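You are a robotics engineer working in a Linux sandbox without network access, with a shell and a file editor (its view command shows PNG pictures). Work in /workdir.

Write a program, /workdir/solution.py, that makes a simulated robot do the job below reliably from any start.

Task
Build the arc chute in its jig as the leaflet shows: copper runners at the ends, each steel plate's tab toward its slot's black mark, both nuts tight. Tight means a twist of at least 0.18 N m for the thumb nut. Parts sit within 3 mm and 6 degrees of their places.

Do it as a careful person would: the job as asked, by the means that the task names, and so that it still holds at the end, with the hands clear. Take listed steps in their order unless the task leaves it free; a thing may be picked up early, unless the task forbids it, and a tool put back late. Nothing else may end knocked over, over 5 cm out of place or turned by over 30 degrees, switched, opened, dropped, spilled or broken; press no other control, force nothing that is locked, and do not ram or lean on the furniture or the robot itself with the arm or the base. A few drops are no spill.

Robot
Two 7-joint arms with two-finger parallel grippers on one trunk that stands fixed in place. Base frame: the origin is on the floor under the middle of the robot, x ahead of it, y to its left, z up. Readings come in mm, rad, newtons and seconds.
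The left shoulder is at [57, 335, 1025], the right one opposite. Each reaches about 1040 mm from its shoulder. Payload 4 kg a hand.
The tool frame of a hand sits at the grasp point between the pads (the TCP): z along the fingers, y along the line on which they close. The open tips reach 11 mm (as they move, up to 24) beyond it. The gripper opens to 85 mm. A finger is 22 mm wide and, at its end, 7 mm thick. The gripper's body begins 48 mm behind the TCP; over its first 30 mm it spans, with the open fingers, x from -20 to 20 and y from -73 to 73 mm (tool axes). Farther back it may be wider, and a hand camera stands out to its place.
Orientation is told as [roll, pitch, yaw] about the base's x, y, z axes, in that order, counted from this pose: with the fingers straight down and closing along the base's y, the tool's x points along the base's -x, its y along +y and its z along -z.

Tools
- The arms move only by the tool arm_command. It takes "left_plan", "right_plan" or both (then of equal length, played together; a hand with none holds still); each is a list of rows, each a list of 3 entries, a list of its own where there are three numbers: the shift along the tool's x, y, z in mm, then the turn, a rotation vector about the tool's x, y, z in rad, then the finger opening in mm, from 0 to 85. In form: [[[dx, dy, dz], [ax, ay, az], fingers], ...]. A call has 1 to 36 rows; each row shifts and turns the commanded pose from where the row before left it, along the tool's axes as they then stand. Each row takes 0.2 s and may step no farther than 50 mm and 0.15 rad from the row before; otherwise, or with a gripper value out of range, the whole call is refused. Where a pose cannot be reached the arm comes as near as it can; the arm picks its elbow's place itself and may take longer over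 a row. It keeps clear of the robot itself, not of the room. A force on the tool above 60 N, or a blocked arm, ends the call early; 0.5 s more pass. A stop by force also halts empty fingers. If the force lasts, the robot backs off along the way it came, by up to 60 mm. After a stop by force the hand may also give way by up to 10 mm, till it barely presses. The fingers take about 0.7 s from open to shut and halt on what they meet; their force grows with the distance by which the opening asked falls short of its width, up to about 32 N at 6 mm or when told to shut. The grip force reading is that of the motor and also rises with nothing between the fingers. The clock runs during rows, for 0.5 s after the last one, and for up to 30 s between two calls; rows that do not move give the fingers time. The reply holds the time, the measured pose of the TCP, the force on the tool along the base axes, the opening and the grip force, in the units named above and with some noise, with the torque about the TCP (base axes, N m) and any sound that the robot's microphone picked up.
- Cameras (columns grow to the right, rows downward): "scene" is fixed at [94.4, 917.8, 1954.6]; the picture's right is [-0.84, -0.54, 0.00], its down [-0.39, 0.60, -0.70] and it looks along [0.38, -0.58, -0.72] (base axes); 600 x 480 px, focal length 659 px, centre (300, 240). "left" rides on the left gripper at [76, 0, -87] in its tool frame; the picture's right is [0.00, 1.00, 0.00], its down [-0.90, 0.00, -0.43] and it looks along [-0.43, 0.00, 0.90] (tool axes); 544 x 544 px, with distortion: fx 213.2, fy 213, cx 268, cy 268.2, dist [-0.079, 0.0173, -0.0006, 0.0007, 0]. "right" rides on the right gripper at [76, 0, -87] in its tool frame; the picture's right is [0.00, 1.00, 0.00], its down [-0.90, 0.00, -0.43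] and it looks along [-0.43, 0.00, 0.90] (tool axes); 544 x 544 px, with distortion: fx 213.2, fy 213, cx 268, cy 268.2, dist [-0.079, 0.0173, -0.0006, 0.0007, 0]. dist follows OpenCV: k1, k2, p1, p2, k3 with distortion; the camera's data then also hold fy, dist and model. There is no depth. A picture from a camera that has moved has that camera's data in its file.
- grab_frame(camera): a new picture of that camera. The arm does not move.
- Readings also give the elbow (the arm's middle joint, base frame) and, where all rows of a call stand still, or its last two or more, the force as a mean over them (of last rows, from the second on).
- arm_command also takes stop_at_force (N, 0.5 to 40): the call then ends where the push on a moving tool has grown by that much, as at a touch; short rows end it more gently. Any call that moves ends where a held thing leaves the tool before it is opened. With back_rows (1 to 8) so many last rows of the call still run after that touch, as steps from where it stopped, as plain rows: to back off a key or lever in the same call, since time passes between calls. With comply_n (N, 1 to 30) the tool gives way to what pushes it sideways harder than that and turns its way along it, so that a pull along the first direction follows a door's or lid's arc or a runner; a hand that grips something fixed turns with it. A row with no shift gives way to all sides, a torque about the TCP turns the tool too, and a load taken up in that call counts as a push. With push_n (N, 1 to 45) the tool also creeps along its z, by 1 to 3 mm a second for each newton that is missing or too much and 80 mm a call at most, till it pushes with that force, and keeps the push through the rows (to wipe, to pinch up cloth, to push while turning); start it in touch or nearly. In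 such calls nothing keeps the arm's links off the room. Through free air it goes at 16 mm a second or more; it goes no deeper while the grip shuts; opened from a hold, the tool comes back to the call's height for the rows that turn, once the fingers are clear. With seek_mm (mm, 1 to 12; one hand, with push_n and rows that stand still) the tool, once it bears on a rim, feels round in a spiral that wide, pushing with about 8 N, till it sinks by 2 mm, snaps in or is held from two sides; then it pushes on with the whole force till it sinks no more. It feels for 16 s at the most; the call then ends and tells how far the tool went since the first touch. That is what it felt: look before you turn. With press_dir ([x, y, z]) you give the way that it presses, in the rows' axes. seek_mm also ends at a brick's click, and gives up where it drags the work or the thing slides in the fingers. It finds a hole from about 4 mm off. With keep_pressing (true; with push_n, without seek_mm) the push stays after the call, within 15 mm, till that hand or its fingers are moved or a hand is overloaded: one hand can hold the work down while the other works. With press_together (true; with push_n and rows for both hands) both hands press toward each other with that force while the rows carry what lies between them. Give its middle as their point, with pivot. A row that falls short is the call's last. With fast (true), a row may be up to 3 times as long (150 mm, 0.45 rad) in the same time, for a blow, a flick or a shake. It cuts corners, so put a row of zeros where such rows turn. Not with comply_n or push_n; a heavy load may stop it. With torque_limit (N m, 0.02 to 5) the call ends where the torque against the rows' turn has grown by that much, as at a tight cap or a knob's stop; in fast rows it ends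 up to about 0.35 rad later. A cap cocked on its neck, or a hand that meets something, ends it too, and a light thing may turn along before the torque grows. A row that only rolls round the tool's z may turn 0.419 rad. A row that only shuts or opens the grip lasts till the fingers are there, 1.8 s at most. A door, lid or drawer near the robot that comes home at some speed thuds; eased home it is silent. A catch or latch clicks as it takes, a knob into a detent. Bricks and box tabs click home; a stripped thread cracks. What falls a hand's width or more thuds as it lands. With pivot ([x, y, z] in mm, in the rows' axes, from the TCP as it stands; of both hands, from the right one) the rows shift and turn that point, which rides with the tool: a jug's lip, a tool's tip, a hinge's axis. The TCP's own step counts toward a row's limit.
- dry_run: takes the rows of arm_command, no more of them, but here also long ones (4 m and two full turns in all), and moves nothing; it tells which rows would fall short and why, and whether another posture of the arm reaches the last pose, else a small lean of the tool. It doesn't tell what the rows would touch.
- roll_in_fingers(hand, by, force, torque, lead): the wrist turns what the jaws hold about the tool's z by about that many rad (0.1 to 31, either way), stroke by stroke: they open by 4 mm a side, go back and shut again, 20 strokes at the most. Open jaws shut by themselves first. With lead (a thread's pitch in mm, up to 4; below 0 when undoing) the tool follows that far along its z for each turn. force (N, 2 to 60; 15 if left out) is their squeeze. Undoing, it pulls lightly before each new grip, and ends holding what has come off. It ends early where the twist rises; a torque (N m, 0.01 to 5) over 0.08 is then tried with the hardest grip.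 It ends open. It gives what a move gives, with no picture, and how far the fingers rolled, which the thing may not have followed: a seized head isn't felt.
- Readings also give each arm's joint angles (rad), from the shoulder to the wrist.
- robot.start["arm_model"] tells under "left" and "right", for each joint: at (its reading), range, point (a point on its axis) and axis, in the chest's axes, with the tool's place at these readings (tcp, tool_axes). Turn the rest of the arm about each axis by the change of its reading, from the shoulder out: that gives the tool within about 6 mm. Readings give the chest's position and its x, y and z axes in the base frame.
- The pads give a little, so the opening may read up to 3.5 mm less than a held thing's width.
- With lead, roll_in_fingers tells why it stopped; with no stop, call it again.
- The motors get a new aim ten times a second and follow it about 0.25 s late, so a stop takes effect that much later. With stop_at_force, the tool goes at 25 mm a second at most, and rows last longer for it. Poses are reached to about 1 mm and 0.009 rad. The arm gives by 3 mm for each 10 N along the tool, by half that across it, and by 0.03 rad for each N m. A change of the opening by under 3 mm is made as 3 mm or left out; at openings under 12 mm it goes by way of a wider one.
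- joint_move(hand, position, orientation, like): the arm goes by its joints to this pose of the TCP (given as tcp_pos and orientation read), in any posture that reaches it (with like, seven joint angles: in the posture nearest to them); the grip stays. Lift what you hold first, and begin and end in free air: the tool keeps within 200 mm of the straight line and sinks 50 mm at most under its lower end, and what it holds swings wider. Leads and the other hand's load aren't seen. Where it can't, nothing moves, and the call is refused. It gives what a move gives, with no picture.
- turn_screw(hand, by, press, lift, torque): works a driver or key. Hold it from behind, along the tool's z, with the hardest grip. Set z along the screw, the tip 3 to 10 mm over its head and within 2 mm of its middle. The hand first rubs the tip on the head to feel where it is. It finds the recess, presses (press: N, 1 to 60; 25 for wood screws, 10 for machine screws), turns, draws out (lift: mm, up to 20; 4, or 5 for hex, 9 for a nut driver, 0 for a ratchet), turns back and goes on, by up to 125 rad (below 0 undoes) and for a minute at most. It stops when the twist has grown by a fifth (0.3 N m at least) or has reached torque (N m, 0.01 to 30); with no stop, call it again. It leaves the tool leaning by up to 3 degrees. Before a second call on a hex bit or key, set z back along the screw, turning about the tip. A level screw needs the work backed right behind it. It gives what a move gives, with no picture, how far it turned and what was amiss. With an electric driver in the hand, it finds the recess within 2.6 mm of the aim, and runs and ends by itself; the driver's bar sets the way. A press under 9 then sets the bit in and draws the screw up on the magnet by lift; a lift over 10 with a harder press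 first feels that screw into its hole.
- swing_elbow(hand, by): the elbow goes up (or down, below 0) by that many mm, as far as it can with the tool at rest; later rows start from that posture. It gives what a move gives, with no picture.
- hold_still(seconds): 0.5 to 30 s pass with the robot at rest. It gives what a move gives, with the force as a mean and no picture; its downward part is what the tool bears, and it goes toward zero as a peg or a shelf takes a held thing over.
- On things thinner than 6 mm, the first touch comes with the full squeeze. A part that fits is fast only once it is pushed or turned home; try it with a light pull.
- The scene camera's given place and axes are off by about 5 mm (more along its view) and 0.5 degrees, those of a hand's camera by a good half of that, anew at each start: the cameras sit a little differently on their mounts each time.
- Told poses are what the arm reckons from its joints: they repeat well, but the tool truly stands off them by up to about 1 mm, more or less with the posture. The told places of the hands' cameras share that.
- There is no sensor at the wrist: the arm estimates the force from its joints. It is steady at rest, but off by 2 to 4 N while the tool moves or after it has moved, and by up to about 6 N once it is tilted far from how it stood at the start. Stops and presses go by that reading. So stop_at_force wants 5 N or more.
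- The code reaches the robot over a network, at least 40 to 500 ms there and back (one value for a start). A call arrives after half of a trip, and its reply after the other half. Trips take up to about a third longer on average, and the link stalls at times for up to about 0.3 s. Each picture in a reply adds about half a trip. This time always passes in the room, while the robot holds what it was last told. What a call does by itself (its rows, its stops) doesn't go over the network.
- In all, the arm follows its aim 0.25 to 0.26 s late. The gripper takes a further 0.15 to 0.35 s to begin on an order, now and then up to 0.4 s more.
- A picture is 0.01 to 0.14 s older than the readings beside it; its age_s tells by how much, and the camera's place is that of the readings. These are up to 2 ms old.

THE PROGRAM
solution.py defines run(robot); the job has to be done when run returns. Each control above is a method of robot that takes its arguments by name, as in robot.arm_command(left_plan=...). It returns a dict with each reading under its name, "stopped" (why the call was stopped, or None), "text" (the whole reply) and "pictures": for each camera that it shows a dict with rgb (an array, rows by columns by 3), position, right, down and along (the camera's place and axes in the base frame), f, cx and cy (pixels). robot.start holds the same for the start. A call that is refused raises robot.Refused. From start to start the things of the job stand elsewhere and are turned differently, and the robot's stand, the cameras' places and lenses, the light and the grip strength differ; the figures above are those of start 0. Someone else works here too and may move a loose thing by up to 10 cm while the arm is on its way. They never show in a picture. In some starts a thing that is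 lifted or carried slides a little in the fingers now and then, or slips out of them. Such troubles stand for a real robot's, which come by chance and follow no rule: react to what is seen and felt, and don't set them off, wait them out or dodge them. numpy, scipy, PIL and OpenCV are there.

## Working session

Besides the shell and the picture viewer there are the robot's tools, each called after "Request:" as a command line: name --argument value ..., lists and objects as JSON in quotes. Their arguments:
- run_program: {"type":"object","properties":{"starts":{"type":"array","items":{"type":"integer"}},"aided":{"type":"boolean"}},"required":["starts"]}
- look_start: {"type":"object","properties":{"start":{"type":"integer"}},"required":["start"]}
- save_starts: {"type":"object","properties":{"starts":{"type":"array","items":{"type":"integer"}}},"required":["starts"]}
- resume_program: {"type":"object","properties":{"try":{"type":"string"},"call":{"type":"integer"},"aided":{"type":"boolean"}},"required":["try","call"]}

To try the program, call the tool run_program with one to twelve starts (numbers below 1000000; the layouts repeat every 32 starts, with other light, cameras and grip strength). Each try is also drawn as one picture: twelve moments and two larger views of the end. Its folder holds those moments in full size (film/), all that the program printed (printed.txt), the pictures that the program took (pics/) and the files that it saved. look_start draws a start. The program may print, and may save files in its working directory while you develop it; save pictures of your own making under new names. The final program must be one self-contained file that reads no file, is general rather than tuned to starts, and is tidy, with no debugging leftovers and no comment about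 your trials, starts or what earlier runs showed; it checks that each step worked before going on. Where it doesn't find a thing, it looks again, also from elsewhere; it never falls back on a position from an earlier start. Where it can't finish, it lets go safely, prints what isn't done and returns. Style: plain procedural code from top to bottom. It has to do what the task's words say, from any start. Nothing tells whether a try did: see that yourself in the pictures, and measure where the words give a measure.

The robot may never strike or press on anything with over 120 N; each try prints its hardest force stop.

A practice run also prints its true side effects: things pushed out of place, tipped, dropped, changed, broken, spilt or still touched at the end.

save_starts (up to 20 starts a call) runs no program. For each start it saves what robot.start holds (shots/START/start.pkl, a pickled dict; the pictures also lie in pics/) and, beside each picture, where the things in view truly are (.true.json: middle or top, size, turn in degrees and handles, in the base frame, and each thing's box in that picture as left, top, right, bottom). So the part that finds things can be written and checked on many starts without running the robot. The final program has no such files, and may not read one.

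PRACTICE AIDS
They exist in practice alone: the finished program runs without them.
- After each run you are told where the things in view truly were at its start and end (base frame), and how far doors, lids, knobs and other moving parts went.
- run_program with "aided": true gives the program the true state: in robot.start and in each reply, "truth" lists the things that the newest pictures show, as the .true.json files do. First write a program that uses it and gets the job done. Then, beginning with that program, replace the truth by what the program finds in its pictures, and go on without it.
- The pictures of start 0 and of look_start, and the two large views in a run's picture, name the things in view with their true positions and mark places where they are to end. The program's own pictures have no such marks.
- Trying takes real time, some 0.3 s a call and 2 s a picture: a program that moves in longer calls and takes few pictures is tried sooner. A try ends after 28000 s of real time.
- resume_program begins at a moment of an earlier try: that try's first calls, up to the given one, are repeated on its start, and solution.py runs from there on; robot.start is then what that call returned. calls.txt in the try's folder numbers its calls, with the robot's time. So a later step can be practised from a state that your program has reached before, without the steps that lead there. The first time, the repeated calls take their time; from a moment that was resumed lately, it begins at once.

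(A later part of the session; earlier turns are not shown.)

```bash
cd /workdir; cat src/c_find.py src/d_move.py
```

```text
# ---------------------------------------------------------------- finding things

LIGHT, DARK, RED, YELLOW, BLUE = (1, 1, 1), (-1, -1, -1), (2, -1, -1), (1, 0.4, -0.8), (-1, -1, 1)
CELL = 2.5
GRID = np.stack(np.meshgrid(np.arange(400, 1200, CELL), np.arange(-800, 800, CELL), indexing="ij"), axis=-1)
HOUSING = outline([rectangle(28, 96, HOUSING_TOP), [(18, -69.5, HOUSING_TOP), (-18, -69.5, HOUSING_TOP)],
                   [(-18, 69.5, HOUSING_TOP), (18, 69.5, HOUSING_TOP)]], LIGHT, step=2.0)


def edges_of(kind):
    length, width, height = SIZE[kind]
    if kind == "nut":
        return [outline([ring(0, 0, height, 13.3)], YELLOW), outline([ring(0, 0, height, 2.8, -1)], YELLOW)]
    if kind == "nut on rim":
        return [outline([rectangle(7, 13.3, 14)], YELLOW)]
    rim, holes = {"hood": (RED, LIGHT), "filter": (YELLOW, LIGHT), "grille": (DARK, LIGHT)}[kind]
    return [outline([rectangle(length / 2, width / 2, height)], rim),
            outline([ring(x, 0, height, 3.6, -1) for x in (STUD, -STUD)], holes)]


def pad_edges(width):
    """The light strips on the finger pads' sides, in the tool frame."""
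    lines = []
    for side in (1, -1):
        inner, outer, tip = side * (width / 2 + 1.75), side * (width / 2 + 7), tip_reach(width)
        lines += [[(11, inner, tip - 7), (11, inner, tip - 34)][::side],
                  [(11, outer, tip - 34), (11, outer, tip - 14)][::side],
                  [(11, inner + side, tip - 37.2), (11, outer - side, tip - 37.2)][::side]]
    return outline(lines, LIGHT, step=1.0)


def calibrate(views, jig):
    """Finds how a camera sits on its hand from the finger pads and the housing; returns the housing's pose."""
    hand = views[0]["hand"]
    told = mount[hand]
    pads = [pad_edges(view["width"]) for view in views]

    def sights(values):
        camera, housing = inv(told @ pose(*values[:6])), jig @ pose(*values[6:8], 0, values[8])
        return ([(view, camera @ inv(view["tool"]) @ housing, HOUSING) for view in views]
                + [(view, camera, edges) for view, edges in zip(views, pads)])

    values, share = fit(sights, np.zeros(9), [4, 4, 4, 0.4, 0.4, 0.4, 20, 20, 5], (12, 8, 5, 3, 2), masked=False)
    LOG("calibrate", hand, values, share)  #dev
    if share < 0.6:
        raise Unfinished(f"the {hand} camera could not make out the housing")
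    mount[hand] = told @ pose(*values[:6])
    return jig @ pose(*values[6:8], 0, values[8])


def from_above(views, height):
    """Maps of the bench at this height, one for each kind of colour, each cell from the nearest camera."""
    points = np.dstack([GRID, np.full(GRID.shape[:2], BENCH + height)])
    rgb, nearest = np.zeros(points.shape, np.float32), np.full(GRID.shape[:2], np.inf)
    for view in views:
        local = placed(inv(eye(view)), points)
        better = in_sight(view, local) & (norm(local, axis=2) < nearest)
        rgb[better], nearest[better] = sampled(view["rgb"], pixels(view, local[better])), norm(local[better], axis=1)
    return {kind: cells & (nearest < np.inf) for kind, cells in kinds(rgb).items()} | {"seen": nearest < np.inf}


def patterns(kind, x, y):
    """Where, in a thing's own frame, its colour should show and where the bench should."""
    if kind == "nut":
        return np.hypot(x, y) < 11, abs(np.hypot(x, y) - 25) < 5
    if kind == "leaflet":
        x = x + SIZE[kind][0] / 2
        return (abs(y) < 208) & (x > 0) & (x < 25), (abs(y) < 245) & (x < 12) & (x > -20) & ((x < 0) | (abs(y) > 215))
    beyond = np.maximum(abs(x) - SIZE[kind][0] / 2, abs(y) - SIZE[kind][1] / 2)
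    solid = (beyond > -7) | (abs(x) > 72) | (kind != "hood")
    return (beyond < 0) & solid, (beyond > 3) & (beyond < 22)


def find(views, kind, count=1, near=None):
    """Rough poses of the best matches for a kind of thing; near limits the search to round a place."""
    maps = from_above(views, {"jig": 20, "rack": RACK_FLOOR, "leaflet": 0}.get(kind, 0.8 * SIZE[kind][2]))
    own = maps[kind].astype(np.float32)
    bare = maps["bench"] + np.float32(0.4) * ~maps["seen"] - own * (kind == "nut")
    half = int(np.hypot(*SIZE[kind][:2]) / 2 / CELL) + 16
    x, y = np.mgrid[-half:half + 1, -half:half + 1] * CELL
    best, turn = np.zeros(own.shape), np.zeros(own.shape)
    for yaw in {"nut": [0], "leaflet": range(-45, 46, 3)}.get(kind, range(-90, 90, 3)):
        cos, sin = np.cos(np.radians(yaw)), np.sin(np.radians(yaw))
        inner, outer = patterns(kind, x * cos + y * sin, y * cos - x * sin)
        score = cv2.filter2D(own, -1, inner / inner.sum()) * cv2.filter2D(bare, -1, outer / outer.sum())
        turn[score > best], best = yaw, np.maximum(best, score)
    if near is not None:
        best *= norm(GRID - near[:2, 3], axis=2) < 140
    found = []
    while len(found) < count and best.max() > 0.42:
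        cell = np.unravel_index(best.argmax(), best.shape)
        found.append(pose(*GRID[cell], BENCH, turn[cell]))
        LOG("find", kind, found[-1], best.max())  #dev
        best *= norm(GRID - GRID[cell], axis=2) > max(SIZE[kind]) * 0.8
    return found


def rack_edges(side):
    """A rack's front edge and the foot of its outer end, which the plates leave in view."""
    x, y = SIZE["rack"][0] / 2, SIZE["rack"][1] / 2
    return [outline([[(-x, y, RACK_FLOOR), (-x, -y, RACK_FLOOR)], [(x * side, y * side, 0), (-x * side, y * side, 0)]], BLUE)]


def refine(view, edges, rough, reaches=(14, 8, 4, 2)):
    """The exact pose of a thing that lies level near a rough pose, or None if it isn't there."""
    camera = inv(eye(view))
    values, share = fit(lambda v: [(view, camera @ rough @ pose(v[0], v[1], 0, v[2]), part) for part in edges],
                        np.zeros(3), [20, 20, 5], reaches)
    LOG("refine", values, share)  #dev
    return rough @ pose(values[0], values[1], 0, values[2]) if share > 0.5 else None


def measure_held(view, hand, held, edges, give):
    """A held part's pose in the tool frame, for it may have slid between the pads.

    give tells how far it may have shifted and turned, in the order of a pose's six numbers.
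    """
    camera = inv(eye(view)) @ housing[view["hand"]] @ inv(housing[hand]) @ tool(hand) @ held
    pad = pose(*placed(inv(held), (0, 0, 13)))

    def slid(values):
        return pad @ pose(*values) @ inv(pad)

    def contrast(values):
        frame = camera @ slid(values)
        steps = [edge_steps(view, frame, part, np.array([-0.7, 0.7]))[2].max(axis=1) for part in edges]
        return sum(np.sqrt(np.clip(step, 0, 40)).mean() for step in steps) - 0.01 * norm(values)

    ranges = [np.arange(-count, count + 1) * 1.5 for count in (2.6 * np.array(give)).astype(int)]
    start = max(itertools.product(*ranges), key=contrast)
    values, share = fit(lambda trial: [(view, camera @ slid(trial), part) for part in edges], start, give, (4, 2.5, 1.5))
    LOG("measure", start, contrast(start), values, share, tool(hand) @ held @ slid(values))  #dev
    return held @ slid(values) if share > 0.5 else held


def plate_outline(tab):
    """The outline of a splitter plate, whose tab is at +x, or of a runner (tab 0) in its own x-z plane."""
    top = [(22, 62), (20, 62), (20, 78), (6, 78), (6, 62)] if tab else [(22, 62), (7, 62), (7, 78), (-7, 78), (-7, 62)]
    foot = [(-12.5, 0), (5, 35), (12.5, 0)] if tab else []
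    return [(x, 0, z) for x, z in [(-22, 62), (-22, 0), *foot, (22, 0), *top, (-22, 62)]]


def top_lines(view, slot, tab, offsets):
    """How plainly the bright upper edges of a plate with its tab to this side show, at offsets across its slot."""
    lines = [(-5, 5, 78), (10, 19, 62), (-19, -10, 62)] if tab == 0 else [(8 * tab, 18 * tab, 78), (0, -19 * tab, 62)]
    strengths = []
    for start, end, height in lines:
        x, y, aside = np.meshgrid(np.linspace(start, end, 6), np.asarray(offsets) * height / 78, [-3, 0, 3])
        light = colour_at(view, placed(slot, np.stack([x, y + aside, np.full(x.shape, height)], -1))).max(axis=-1)
        strengths.append(np.median(light[..., 1] - np.maximum(light[..., 0], light[..., 2]), axis=1))
    return np.min(strengths, axis=0)


def read_rack(view, rack):
    """Lists the plates in a rack, each as its pose and 1, a runner as its pose and 0."""
    found, offsets = [], np.arange(-3.5, 3.6, 0.5)
    for place in RACK_SLOTS:
        slot = rack @ pose(0, place, RACK_FLOOR)
        strength, tab = max((top_lines(view, slot, tab, offsets).max(), tab) for tab in (-1, 0, 1))
        LOG("rack", place, [top_lines(view, slot, tab, offsets).max() for tab in (-1, 0, 1)])  #dev
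        if strength > 20:
            found.append((slot @ pose(yaw=180 * (tab < 0)), abs(tab)))
    return found


def read_marks(view, jig):
    """For each slot the side of its black mark (1 away from the robot); 0 for the runners' end slots."""
    x, y = np.meshgrid([-25.5, 25.5], SLOTS[1:-1])
    near, far = colour_at(view, placed(jig, np.dstack([x, y, np.full(x.shape, HOUSING_TOP)]))).sum(axis=2).T
    LOG("marks", near / far)  #dev
    if np.any(np.minimum(near, far) > 0.75 * np.maximum(near, far)):
        raise Unfinished("the slots' marks could not be read")
    return [0, *np.sign(near - far).astype(int), 0]


# ---------------------------------------------------------------- moving

def move(robot, hand, *targets, width=None, step=35.0, rest=0, **guard):
    """Sets the fingers, then takes the hand through these poses. Tells whether it got there without a stop."""
    still = [[0, 0, 0], [0, 0, 0]]
    rows, last = [still] * (width is not None), aim[hand]
    if width is not None:
        opening[hand], holding[hand] = width, False
    for target in targets:
        start = last
        turn = Rotation.from_matrix(start[:3, :3].T @ target[:3, :3]).magnitude()
        count = int(max(norm(target[:3, 3] - start[:3, 3]) / step, turn / 0.14)) + 1
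        for k in range(1, count + 1):
            change = inv(last) @ between(start, target, k / count)
            rows.append([change[:3, 3].tolist(), Rotation.from_matrix(change[:3, :3]).as_rotvec().tolist()])
            last = last @ change
    rows = [[*row, float(opening[hand])] for row in rows + [still] * rest]
    for first in range(0, len(rows), 36):
        reading.update(robot.arm_command(**{hand + "_plan": rows[first:first + 36]}, **guard))
        if reading["stopped"]:
            break
    # The rows are relative, so the tally of the commanded pose is drawn toward the measured one.
    aim[hand] = between(last, tool(hand), 1.0 if reading["stopped"] or "push_n" in guard else 0.6)
    return not reading["stopped"]


def grip(robot, hand, width):
    move(robot, hand, width=width)


def seize(robot, hand, width=0):
    grip(robot, hand, width)
    holding[hand] = True


def check_hold():
    stop = reading["stopped"] or ""
    for hand in SIDE:
        empty = reading[hand + "_width"] < opening[hand] + 0.9 or "left the tool" in stop and f"{hand} hand" in stop
        if holding[hand] and empty:
            raise Lost(hand)


def reach_for(robot, hand, *targets, **options):
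    """A move through free air, with the part still in the fingers if there is one. Returns how far it fell short."""
    for way in (targets, targets[-1:]):
        free = move(robot, hand, *way, **options)
        check_hold()
        if not free:
            raise Unfinished(f"the {hand} arm was stopped on its way: {reading['stopped']}")
        short = norm(tool(hand)[:3, 3] - targets[-1][:3, 3])
        if short < 1.5:
            break
    return short


def stretch(hand, target):
    """The way from the shoulder to the wrist for this pose of the tool."""
    return placed(target, (0, 0, -310)) - reading["chest position"] - np.array([57, 335 * SIDE[hand], 0])


def attitude(hand, target):
    """Azimuth and lean of a tool pose, the azimuth counted the way round that this wrist can turn."""
    middle = -45 * SIDE[hand]
    return np.array([middle + wrapped(heading(target) - middle), np.degrees(np.arcsin(target[2, 0]))])


def reachable(hand, target):
    arm = stretch(hand, target)
    twist = attitude(hand, target)[0] - np.degrees(np.arctan2(arm[1], arm[0]))
    return 300 < norm(arm) < REACH and abs(twist) < 155


def drawn_in(hand, target):
    """This pose, shifted level toward the shoulder as far as the reach demands."""
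    arm = stretch(hand, target)
    spare = min(np.sqrt(REACH ** 2 - arm[2] ** 2) / norm(arm[:2]) - 1, 0)
    return pose(*spare * arm[:2]) @ target


def lookout(hand, x, y):
    return leaning(x, y * SIDE[hand], BENCH + 340, 0, 25)


def unwind(robot, hand, x, y):
    """Takes an arm by its joints to a lookout and into its best posture, from which it drifts as it works."""
    target = lookout(hand, x, y)
    move(robot, hand, drawn_in(hand, raised(aim[hand], max(target[2, 3] - aim[hand][2, 3], 0))))
    reading.update(robot.joint_move(hand=hand, position=target[:3, 3].tolist(),
                                    orientation=[0, np.radians(25), np.pi], like=POSTURE))
    aim[hand] = tool(hand)


def route(hand, target, height, lane):
    """Poses that lead up to this height, across no farther out than the lane, and down to the target."""
    start, end = (raised(frame, max(height - frame[2, 3], 0)) for frame in (aim[hand], target))
    ends = [np.r_[min(frame[0, 3], lane), frame[1:3, 3], attitude(hand, frame)] for frame in (start, end)]
    count = int(max(abs(ends[1] - ends[0]) / [140, 140, 140, 30, 30])) + 1
    across = [drawn_in(hand, leaning(*values)) for values in np.linspace(*ends, count + 1)]
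    far = norm(target[:2, 3] - start[:2, 3]) > 30 or count > 1
    return [start, *(across if far else []), end, target]


def travel(robot, hand, target, height=CARRY + 25, lane=740.0, **options):
    """Follows the route to a target; an arm that falls short goes again from its best posture."""
    for _ in range(2):
        if reach_for(robot, hand, *route(hand, target, height, lane), **options) < 8:
            return
        LOG("NOTE short", target, reading[hand + "_joint angles"], [v for k, v in reading.items() if "reach" in k][-1:])  #dev
        unwind(robot, hand, *LOOKOUTS[0])
        height = max(height, CARRY + 100)
    raise Unfinished(f"the {hand} arm could not reach a place")


def park(robot, hand, x=470, y=450):
    """Takes the empty hand up and out of the way."""
    travel(robot, hand, lookout(hand, x, y), width=85)
    if np.abs(np.array(reading[hand + "_joint angles"]) - POSTURE).max() > 0.8:
        unwind(robot, hand, x, y)


def survey(robot, wanted, attempt=0):
    """Looks over the bench with both hands, on each attempt from elsewhere, and notes where these things lie."""
    for hand in SIDE:
        park(robot, hand, *LOOKOUTS[attempt % len(LOOKOUTS)])
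    surveyed[:] = [look(robot, hand) for hand in SIDE]
    for kind in wanted:
        things[kind] = find(surveyed, kind, 2 if kind in ("rack", "nut") else 1)


def press(robot, hand, spot, azimuth, lean, width, above=22):
    """Presses down on a spot with the finger tips. Returns how far over the spot they met something."""
    touch = leaning(*spot, azimuth, lean) @ pose(11 * np.sign(lean), 0, -tip_reach(width))
    travel(robot, hand, raised(touch, above), touch[2, 3] + 35, width=width)
    for force in (8, 12, 20):
        move(robot, hand, raised(touch, -7), step=3, stop_at_force=force)
        height = tool(hand)[2, 3] - touch[2, 3]
        LOG("pressed", spot, True, height)  #dev
        if height < 2.5:
            break
    reach_for(robot, hand, raised(touch, above + 23))
    return height


# ---------------------------------------------------------------- keeping clear

@functools.cache
def hand_points(width):
    """Points on the outside of a hand, in the tool frame: fingers, knuckles, body and camera."""
    tip, half = tip_reach(width), width / 2
    blocks = [((-11, 11), (half, half + 7), (tip - 5, tip)), ((-11, 11), (half, half + 13.5), (tip - 32, tip - 6)),
              ((-14, 14), (half, half + 22), (tip - 44, tip - 36)), ((-14, 14), (half, half + 31), (-48, tip - 45)),
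              ((-20, 20), (0, max(half + 31, 62)), (-85, -52)), ((-58, 42), (0, 40), (-125, -85)),
              ((-42, 42), (0, 42), (-240, -125)), ((63, 100), (0, 25), (-165, -85))]
    faces = []
    for spans in blocks:
        step = 6 if spans[2][1] > -80 else 14
        axes = [np.linspace(low, high, int((high - low) / step) + 2) for low, high in spans]
        grid = np.stack(np.meshgrid(*axes, indexing="ij"), axis=-1)
        faces += [grid[0], grid[-1], grid[:, -1], grid[:, :, -1]]
    points = np.unique(np.vstack([face.reshape(-1, 3) for face in faces]), axis=0)
    return np.vstack([points, points * [1, -1, 1]])


def boxes_of(kind, frame):
    """Boxes that hold a thing, each as the pose of its underside's middle and its extents."""
    length, width, height = SIZE[kind]
    if kind == "leaflet":
        return [(frame, (length, width, 10)),
                (frame @ pose(-length / 2 - 6, pitch=27) @ pose(20), (40, width + 12, height + 50))]
    if kind == "rack":
        return [(frame, (length, width, RACK_FLOOR + 1)), (frame, (52, 146, 24))]
    if kind == "jig":
        return [(frame, (56, 192, HOUSING_TOP)), *((frame @ pose(0, y), (6, 6, STUD_TIP)) for y in (STUD, -STUD)),
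                *((frame @ pose(0, y), (76, 32, 25)) for y in (92, -92)), (frame, (length, width, SLOT_FLOOR))]
    return [(frame, SIZE[kind])]


def obstacles(ignoring=None):
    """Boxes round all that is known to stand on the bench, each as the pose of its middle and its half extents."""
    boxes = [box for kind in things for frame in things[kind] if frame is not ignoring for box in boxes_of(kind, frame)]
    for plate, tab in plates:
        boxes += [(plate, (44, 2, 62)), (plate @ pose(13 * tab), (14, 2, 78))]
    return [(frame @ pose(z=size[2] / 2), np.array(size) / 2) for frame, size in boxes]


def clearance(points, boxes):
    """The least distance from these points to the boxes, up to 15; negative inside one."""
    least, low, high = 15.0, points.min(axis=0), points.max(axis=0)
    for frame, half in boxes:
        span = abs(frame[:3, :3]) @ half + max(least, 0)
        if np.all((low < frame[:3, 3] + span) & (high > frame[:3, 3] - span)):
            beyond = abs((points[points[:, 2] < frame[2, 3] + span[2]] - frame[:3, 3]) @ frame[:3, :3]) - half
            least = np.min(norm(np.maximum(beyond, 0), axis=1) + np.minimum(beyond.max(axis=1), 0), initial=least)
    return least


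def bare_bench(points):
    """How much bare bench the survey shows round each of these places."""
    room = distance_transform_edt(from_above(surveyed, 0)["bench"]) * CELL
    cells = ((points[..., :2] - GRID[0, 0]) / CELL).reshape(-1, 2).T
    return map_coordinates(room, cells, order=0).reshape(points.shape[:-1])


def barest_place(hand):
    """The place near the hand with the most bare bench round it."""
    places = np.array([(x, y * SIDE[hand], BENCH) for x in range(550, 670, 10) for y in range(-80, 560, 10)])
    return places[np.argmax(np.minimum(bare_bench(places), 100) - 0.03 * norm(places - aim[hand][:3, 3], axis=1))]


def turning_spot(hand, holds):
    """A bare place beside the jig where the hand has room for these poses, which are counted from that place."""
    side, boxes = SIDE[hand], obstacles()
    wish = placed(housing[hand], (-110, 190 * side, 0))
    places = np.array([(x, y, BENCH) for x in range(520, 680, 10) for y in range(-600, 601, 10)])
    swept = np.vstack([placed(hold, hand_points(6)) for hold in holds])
    for place in sorted(places[bare_bench(places) > 34], key=lambda place: norm(place - wish)):
        if (side * place[1] > side * wish[1] - 150 and all(reachable(hand, pose(*place) @ raised(hold, 60)) for hold in holds)
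                and clearance(swept + place, boxes) > 12):
            return pose(*place)
    raise Unfinished("there is no free place on the bench for turning a part")


def put_down(robot, hand):
    """Lowers whatever the hand holds on to the bare bench and lets go of it."""
    azimuth, lean = attitude(hand, aim[hand])
    spot = leaning(*barest_place(hand), azimuth, lean) @ pose(z=-13)
    travel(robot, hand, raised(spot, 100), CARRY + 90)
    move(robot, hand, raised(spot, 8), step=4, stop_at_force=8)
    grip(robot, hand, min(reading[hand + "_width"] + 20, 85))
    reach_for(robot, hand, raised(aim[hand], 70), step=15)
```

```bash
cd /workdir; cat src/e_plates.py src/f_stack.py
```

```text
# ---------------------------------------------------------------- runners and plates

LANE, LOW = -70.0, 62.0  # plates travel this far in front of the housing's middle, their feet this high


def pinch(plate, tab, azimuth, lean):
    """The tool pose that holds a plate by its tab, or a runner by the shoulder that stays clear of the stud."""
    return leaning(*placed(plate, (11, 0, 69) if tab else (-12, 0, 57)), azimuth, lean) @ pose(z=-13)


def squared(held, axis, middle):
    """A plate's pose in the tool frame once the pads have drawn this axis and this point of it between them."""
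    turn = Rotation.align_vectors([[0, np.sign(held[1, axis]), 0]], [held[:3, axis]])[0]
    result = pose(0, 0, 0, *turn.as_euler("ZYX", degrees=True)) @ held
    result[:3, 3] += placed(held, middle) * [1, 0, 1] - placed(result, middle)
    return result


def watch(robot, hand):
    """Sets a hand where its camera looks along the lane."""
    side = SIDE[hand]
    spot = housing[hand] @ leaning(LANE, 170 * side, 130, -90 * side, 57)
    if norm(aim[hand] - spot) > 5:
        travel(robot, hand, spot, width=85)


def carry_plate(robot, hand, held, target):
    """Takes the held plate low along the lane in front of the jig and the racks to a pose."""
    travel(robot, hand, target @ inv(held), BENCH + LOW + inv(held)[2, 3], housing[hand][0, 3] + LANE - 10)


def take_plate(robot, hand, plate, tab):
    """Draws a standing plate from its slot and returns its pose in the tool frame."""
    hold = pinch(plate, tab, wrapped(heading(plate), 180), 30)
    travel(robot, hand, raised(hold, 34), width=14)
    # Only the tips fit between the plates until the fingers are nearly shut.
    move(robot, hand, raised(hold, 19), step=5, stop_at_force=8)
    if not move(robot, hand, hold, width=6, step=5, stop_at_force=12) and tool(hand)[2, 3] > hold[2, 3] + 5:
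        raise Lost(hand)
    seize(robot, hand)
    held = squared(inv(tool(hand)) @ plate, 1, (0, 0, 65))
    reach_for(robot, hand, raised(aim[hand], 30), step=10)
    return held


def turn_plate(robot, hand, held):
    """Stands the held plate on the bench and grips it from the other side, so that it can be turned round."""
    azimuth = -90 * SIDE[hand]
    spot = turning_spot(hand, [pinch(pose(yaw=yaw), 1, azimuth, lean) for yaw in (90, -90) for lean in (30, -30)])
    plate = spot @ pose(yaw=azimuth + 180 * (held[0, 0] < 0))
    carry_plate(robot, hand, held, raised(plate, 18))
    move(robot, hand, raised(plate, -3) @ inv(held), step=2, stop_at_force=6)
    LOG("stand", (tool(hand) @ held)[:3, 3] - plate[:3, 3])  #dev
    check_hold()
    grip(robot, hand, 6)
    reach_for(robot, hand, *(pinch(plate, 1, azimuth, lean) for lean in np.linspace(30, -30, 10)))
    seize(robot, hand)
    return squared(inv(tool(hand)) @ plate, 1, (0, 0, 65))


def seat_of(hand, place, mark):
    return housing[hand] @ pose(0, place, SLOT_FLOOR, 180 * (mark < 0))


def insert_plate(robot, hand, held, place, mark):
    """Lowers the held plate into a slot and lets it slide home."""
    seat, lines = seat_of(hand, place, mark), plate_outline(mark)
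    edges = outline([lines[:-5], lines[-2:]] if mark else [lines[:6]], step=2.0)
    for miss in (0, 0.8, -0.8, 0, 1.6, -1.6):
        carry_plate(robot, hand, held, housing[hand] @ pose(LANE, 0, LOW, 180 * (mark < 0)))
        held = measure_held(look(robot, OTHER[hand]), hand, held, [edges], (4, 0.05, 3, 0.05, 4, 0.05))
        over = pose(0, miss, LOW - SLOT_FLOOR) @ seat
        if reach_for(robot, hand, pose(LANE) @ over @ inv(held), over @ inv(held), step=25) > 3:
            unwind(robot, hand, *LOOKOUTS[0])
            continue
        move(robot, hand, raised(over, SLOT_FLOOR + 17 - LOW) @ inv(held), step=3, stop_at_force=8)
        check_hold()
        plate = inv(seat) @ tool(hand) @ held
        if plate[2, 3] < 27 and norm(plate[:2, 3]) < 4:
            return
    raise Unfinished("a plate would not enter its slot")


def seated(robot, hand, place, mark):
    """Presses where the plate's tab belongs, and tells whether it is there at the right height."""
    spot = placed(seat_of(hand, place, mark), (13, 0, 78) if mark else (-3, -1.5 * np.sign(place), 78))
    azimuth, lean = (0, 30) if attitude(hand, aim[hand])[1] > 0 else (180, -30)
    return abs(press(robot, hand, spot, azimuth, lean, 1)) < 2.5


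# ---------------------------------------------------------------- hood, filter and grille

SEAT = {"hood": 53.0, "filter": 92.0, "grille": 100.0}  # heights of the seated parts' undersides
NUT_SEAT = 112.0


def clasp(kind, part, azimuth, lean):
    """The tool pose that holds a level part across its width, the pads ending above its underside."""
    tip, angle = tip_reach(SIZE[kind][1]), np.radians(lean)
    height = {"hood": 21, "filter": 1, "grille": 1}.get(kind, 2) + tip * np.cos(angle) + 11 * np.sin(angle)
    return pose(*part[:3, 3], azimuth) @ leaning((6 - tip) * np.sin(angle), 0, height, 0, lean)


def over_studs(hand, kind, along):
    """Where this hand holds a part before it lowers it; along is the part's place along the housing."""
    spot = housing[hand] @ pose(0, along, CARRY - BENCH, -90 * SIDE[hand])
    if kind != "nut":
        return spot
    return pose(*spot[:3, 3], np.degrees(np.arctan2(spot[1, 3] - 335 * SIDE[hand], spot[0, 3] - 57)))


def plan_grip(kind, part, along):
    """The best way to grip a part, and whether it can go from there straight to its place; None if there is none."""
    if kind == "nut":
        ways = itertools.product(SIDE, range(-180, 180, 10), range(20, 56, 5), [0], [0])
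    else:
        offsets = (0, 25, -25, 50, -50, 75, -75) if kind in SEAT else [0]
        ways = itertools.product(SIDE, (0, 180), range(20, 56, 5), (0, 10, -10, 20, -20), offsets)
    best, least, boxes = None, np.inf, obstacles(part)
    for hand, turn, lean, skew, offset in ways:
        hold = clasp(kind, part @ pose(offset), heading(part) + turn + skew, lean)
        target = over_studs(hand, kind, along)
        direct = skew == offset == 0 and lean < 50 and reachable(hand, clasp(kind, target, heading(target), lean))
        cost = 0.3 * abs(lean - 34) + abs(skew) + 0.3 * abs(offset) + 30 * (not direct) + norm(stretch(hand, hold)) / 100
        if cost > least or not reachable(hand, hold) or not reachable(hand, raised(hold, CARRY - BENCH)):
            continue
        span = SIZE[kind][1] / np.cos(np.radians(skew)) + 22 * np.tan(np.radians(abs(skew)))
        for margin in (11, 7, 4):
            width = min(span + 2 * margin, 85)
            room = min(clearance(placed(raised(hold, up), hand_points(width)), boxes) for up in (0, 20, 50, 100))
            total = cost + 0.3 * (11 - margin) + 5 * max(7 - room, 0)
            if room > 0 and total < least:
                least, best = total, (hand, pose(offset, yaw=turn), skew, lean, width, direct)
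    LOG("plan", kind, part, least, best)  #dev
    return best


def carry_part(robot, hand, kind, held, place):
    """Takes the held part to above a place on the bench, no higher than the things on the way demand."""
    grid = np.array(list(itertools.product(np.linspace(-0.5, 0.5, 17), (-0.5, 0, 0.5), (0, 1))))
    body, boxes = np.vstack([hand_points(SIZE[kind][1]), placed(held, grid * SIZE[kind])]), obstacles()
    for height in (30, 65, 100, CARRY - BENCH):
        target = raised(place, height) @ inv(held)
        way = route(hand, target, target[2, 3], 650)
        passed = [between(*leg, share) for leg in zip(way, way[1:]) for share in (0.25, 0.5, 0.75, 1)]
        if all(clearance(placed(frame, body), boxes) > 4 for frame in passed):
            break
    LOG("carry", kind, height)  #dev
    travel(robot, hand, target, target[2, 3], 650)


def set_down(robot, hand, kind, held, place):
    """Carries the held part to a place on the bench and opens the fingers a little."""
    carry_part(robot, hand, kind, held, place)
    reach_for(robot, hand, raised(place, 25) @ inv(held))
    move(robot, hand, raised(place, -2) @ inv(held), step=3, stop_at_force=8)
    check_hold()
    grip(robot, hand, SIZE[kind][1] + 8)


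def lay_down(robot, hand, kind, held, along, avoid=None):
    """Lays the held part on the bare bench, away from a place to avoid, where it can be gripped well."""
    length, width, _ = SIZE[kind]
    footprint = [(x, y, 0) for x in np.linspace(-length, length, 9) / 2 for y in (-width / 2, 0, width / 2)]
    places = [pose(x, y, BENCH, yaw * SIDE[hand])
              for x in range(540, 800, 20) for y in range(-560, 561, 20) for yaw in (-90, -60, -30, 0)]
    marks = np.array([placed(place, footprint) for place in places])
    free = bare_bench(marks).min(axis=1) > 20
    if avoid is not None:
        free &= norm(marks[..., :2] - avoid[:2], axis=2).min(axis=1) > 110
    for place in sorted(itertools.compress(places, free), key=lambda place: abs(place[1, 3] - housing[hand][1, 3])):
        hold = place @ inv(held)
        if reachable(hand, raised(hold, CARRY - BENCH)) and clearance(placed(hold, hand_points(85)), obstacles()) > 8:
            plan = plan_grip(kind, place, along)
            if plan and plan[-1]:
                set_down(robot, hand, kind, held, place)
                reach_for(robot, hand, raised(aim[hand], 60))
                return
    put_down(robot, hand)


def grasp(robot, kind, rough, along, exact):
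    """Grips a part and lifts it a little; if exact, only where a close look bears out its rough pose.

    Returns the hand, the part's pose in it, and whether it is held fit for its place; None if it failed.
    """
    plan = plan_grip(kind, rough, along)
    if plan is None:
        return None
    hand, handle, skew, lean, width, direct = plan
    hold = clasp(kind, rough @ handle, heading(rough @ handle) + skew, lean)
    park(robot, OTHER[hand])
    travel(robot, hand, raised(hold, 115), width=85, rest=1)
    part = refine(look(robot, hand), edges_of(kind), rough)
    if part is None:
        if exact:
            return None
        part, direct = rough, False
    hold = part @ inv(rough) @ hold
    reach_for(robot, hand, raised(hold, 45), width=width, step=20)
    direct &= move(robot, hand, hold, step=5, stop_at_force=10)
    seize(robot, hand)
    if abs(reading[hand + "_width"] + 1 - SIZE[kind][1]) > 3.5:
        grip(robot, hand, width)
        return None
    # The pads turn the part square with them; its x axis is counted the way that the fingers lean.
    part = part @ handle @ pose(yaw=skew) @ pose(-handle[0, 3] * handle[0, 0])
    gripped = refine(look(robot, hand), edges_of(kind), part)
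    LOG("gripped", gripped is not None and inv(part) @ gripped)  #dev
    direct &= gripped is not None and norm(gripped[:3, 3] - part[:3, 3]) < 2.5
    held, things[kind] = inv(tool(hand)) @ part, [frame for frame in things.get(kind, []) if frame is not rough]
    reach_for(robot, hand, raised(aim[hand], 30), step=10)
    return hand, held, direct


def take(robot, kind, along):
    """Picks up a part of this kind, first moving it if it lies awkwardly. Returns the hand and the part's pose in it."""
    for attempt in range(10):
        survey(robot, LOOSE, max(attempt - 1, 0))
        for rough in sorted(things[kind], key=lambda frame: -along * frame[1, 3]):
            if kind == "nut" and right_nut(robot, rough, along):
                break
            grasped = grasp(robot, kind, rough, along, attempt < 3)
            if grasped:
                hand, held, direct = grasped
                if direct:
                    return hand, held
                lay_down(robot, hand, kind, held, along)
                break
    raise Unfinished(f"the {kind} could not be found or picked up")


def thread(robot, hand, kind, held, along):
    """Feeds the held part on to the studs. Returns its pose in the hand."""
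    spot = over_studs(hand, kind, along)
    give = (1, 1, 1.6, 0.01, 0.01, 0.01) if kind == "nut" else (0.3, 0.6, 3, 0.3, 2, 0.3)
    carry_part(robot, hand, kind, held, pose(-45 - SIZE[kind][1], 0, BENCH - CARRY) @ spot)
    travel(robot, hand, spot @ inv(held), (spot @ inv(held))[2, 3], rest=1)
    for miss in (0, 1.5, -1.5, 1.5j, -1.5j):
        held = measure_held(look(robot, hand), hand, held, edges_of(kind), give)
        above = spot @ pose(miss.real, miss.imag)
        above = above @ pose(*_F.get("miss", (0, 0)))  #dev
        reach_for(robot, hand, raised(above, -4) @ inv(held), raised(above, -9) @ inv(held), step=4)
        move(robot, hand, raised(above, -26) @ inv(held), step=1.5, stop_at_force=6)
        check_hold()
        LOG("entered", kind, miss, tool(hand) @ held)  #dev
        if (tool(hand) @ held)[2, 3] > BENCH + STUD_TIP - 5:
            move(robot, hand, rest=3, push_n=10, seek_mm=4, press_dir=(-tool(hand)[2, :3]).tolist())
            check_hold()
            LOG("NOTE sought", kind, tool(hand) @ held, (reading["stopped"] or "")[28:70])  #dev
        if (tool(hand) @ held)[2, 3] < BENCH + STUD_TIP - 5:
            return held
        reach_for(robot, hand, spot @ inv(held), step=10, rest=1)
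    put_down(robot, hand)
    raise Lost(hand)


def bring(robot, kind, along):
    """Fetches a part and lets it go on the studs. Returns the hand, or None if the part slipped on the way there."""
    try:
        hand, held = take(robot, kind, along)
        held = thread(robot, hand, kind, held, along)
        if kind in SEAT:
            drop = (tool(hand) @ held)[2, 3] - BENCH - SEAT[kind]
            move(robot, hand, raised(aim[hand], 0.5 - drop), step=4, stop_at_force=12)
            LOG("down", kind, tool(hand) @ held)  #dev
    except Lost as lost:
        hand = lost.args[0]
        LOG("LOST", kind, tool(hand))  #dev
    arrived = norm(tool(hand)[:2, 3] - over_studs(hand, kind, along)[:2, 3]) < 40
    grip(robot, hand, SIZE[kind][1] + 14)
    reach_for(robot, hand, raised(aim[hand], 50), step=20, rest=1)
    return hand if arrived else None


def stack(robot, kind):
    """Sets the hood, the filter or the grille on the studs and presses it home."""
    for _ in range(6):
        hand = bring(robot, kind, 0)
        if hand:
            top = placed(housing[hand], (0, 0, SEAT[kind] + SIZE[kind][2]))
            if abs(press(robot, hand, top, -90 * SIDE[hand], 35, SIZE[kind][1] - 8, STUD_TIP + 6 - SEAT[kind])) < 2.5:
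                things["stack"] = things["jig"]
                return
    raise Unfinished(f"the {kind} could not be seated")


# ---------------------------------------------------------------- thumb nuts

def nut_outline(view, rough):
    """A nut's pose, from the brass that shows round a place, and whether it stands on its rim, the hole along x."""
    x, y = np.mgrid[-32:33, -32:33]
    cells = placed(rough, np.dstack([x, y, np.full(x.shape, 15)]))
    brass = cells[kinds(colour_at(view, cells))["nut"]][:, :2]
    if len(brass) < 200:
        return None, False
    spreads, axes = np.linalg.eigh(np.cov(brass.T))
    LOG("outline", len(brass), spreads)  #dev
    return pose(*brass.mean(axis=0), BENCH, np.degrees(np.arctan2(axes[1, 0], axes[0, 0]))), spreads[1] > 1.5 * spreads[0]


def tipping(hand, on_rim):
    """Tool poses, counted from a nut's place, that grip it, swing it over by a quarter turn and set it down again."""
    before, after, shift = (13.5, 8, -3) if on_rim else (8, 13.5, 4.5)
    swing = [(before, 52), *((20, lean) for lean in np.linspace(52, -38, 10)), (after - 1, -38)]
    return [leaning(0, 0, height, -90 * SIDE[hand], lean) @ pose(shift, 0, 2.5 - tip_reach(27)) for height, lean in swing]


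def right_nut(robot, rough, along):
    """Looks and feels whether a nut lies on its rim or upside down, and if so turns it over. Tells whether it did."""
    plan = plan_grip("nut", rough, along)
    if plan is None:
        return False
    hand, azimuth, lean = plan[0], heading(rough @ plan[1]), plan[3]
    park(robot, OTHER[hand])
    travel(robot, hand, raised(clasp("nut", rough, azimuth, lean), 115), width=85, rest=1)
    nut, on_rim = nut_outline(look(robot, hand), rough)
    if nut is None:
        return False
    # Half-open tips meet an upright nut's top, but pass the boss of one that lies upside down.
    if not on_rim and press(robot, hand, placed(nut, (0, 0, SIZE["nut"][2])), azimuth, lean, 20) > -2.7:
        return False
    LOG("NOTE right", nut, on_rim)  #dev
    kind = "nut on rim" if on_rim else "nut"
    things["nut"] = [frame for frame in things["nut"] if frame is not rough]
    grasped = grasp(robot, kind, nut, along, False)
    if not grasped:
        return True
    hand, held, _ = grasped
    spot = turning_spot(hand, tipping(hand, True) + tipping(hand, False))
    set_down(robot, hand, kind, held, spot @ pose(yaw=-90 * SIDE[hand]))
    for quarter in ([True] if on_rim else [False, True]):
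        first, *swing, last = (spot @ hold for hold in tipping(hand, quarter))
        reach_for(robot, hand, raised(aim[hand], 3), *(swing[::-1] if aim[hand][2, 0] < 0 else []), first, step=5)
        seize(robot, hand)
        reach_for(robot, hand, *swing, step=5)
        move(robot, hand, last, step=1.5, stop_at_force=8)
        check_hold()
        grip(robot, hand, 34)
    reach_for(robot, hand, raised(aim[hand], 50), step=15)
    return True


def start_nut(robot, along):
    """Sets a nut on the stud at this place along the housing."""
    for _ in range(6):
        hand = bring(robot, "nut", along)
        if hand:
            nut = housing[hand] @ pose(0, along, NUT_SEAT + 5)
            if refine(look(robot, hand), edges_of("nut"), nut, (8, 4, 2)) is not None:
                return
    raise Unfinished("a nut could not be set on its stud")


def stroke(robot, hand, nut, lean, limit):
    """Grips the nut and turns it by a third of a turn, or until the twist reaches the limit. Returns the angle."""
    turns = heading(nut) + np.linspace(60, -60, 17)
    holds = [clasp("nut", nut, turn, lean) for turn in turns]
    back = [hold for hold, turn in zip(holds[1:], turns[1:]) if turn > heading(tool(hand))]
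    # The stroke is begun with open fingers, so that the joints' friction is not taken for twist.
    move(robot, hand, *back[::-1], clasp("nut", nut, turns[0] + 5, lean), holds[0], width=38, step=6)
    grip(robot, hand, 0)
    if reading[hand + "_width"] < 23:
        raise Lost(hand)
    move(robot, hand, *holds[1:], torque_limit=limit)
    LOG("stroke", turns[0] - heading(tool(hand)), limit, nut[2, 3], reading[hand + "_width"])  #dev
    return turns[0] - heading(tool(hand))


def tighten(robot, hand):
    """Runs the nut on this hand's side down to the grille and beyond, and tells whether it then withstands a twist."""
    seat = raised(over_studs(hand, "nut", STUD * SIDE[hand]), BENCH + NUT_SEAT - CARRY)
    turns = heading(seat) + np.linspace(60, -60, 5)
    lean = next(lean for lean in range(20, 60, 3)
                if all(reachable(hand, clasp("nut", raised(seat, 30), turn, lean)) for turn in turns))
    height = 6.0  # the thread's pitch is 1 mm
    for _ in range(6):
        last, firm = height < 1.5, 0
        travel(robot, hand, clasp("nut", raised(seat, 40), turns[0], lean), width=38)
        while firm < 3 and height > -0.7 * last:
            turned = stroke(robot, hand, raised(seat, max(height, 0) + 1), lean, 0.45)
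            height, firm = height - turned / 360, (firm + 1) * (turned < 50)
        tight = last and stroke(robot, hand, raised(seat, 1), lean, 0.22) < 100
        grip(robot, hand, 38)
        reach_for(robot, hand, raised(aim[hand], 45), step=20)
        if tight:
            return True
        height = max(press(robot, hand, placed(seat, (0, 0, SIZE["nut"][2])), heading(seat), 30, 1), 0)
    return False


def fasten(robot, hand):
    """Tightens the nut on this hand's side, setting it on again if it has come off. Tells whether it is tight."""
    for _ in range(3):
        park(robot, OTHER[hand])
        park(robot, hand, *LOOKOUTS[0])
        try:
            return tighten(robot, hand)
        except Lost:
            grip(robot, hand, 38)
            start_nut(robot, STUD * SIDE[hand])
    return False
```

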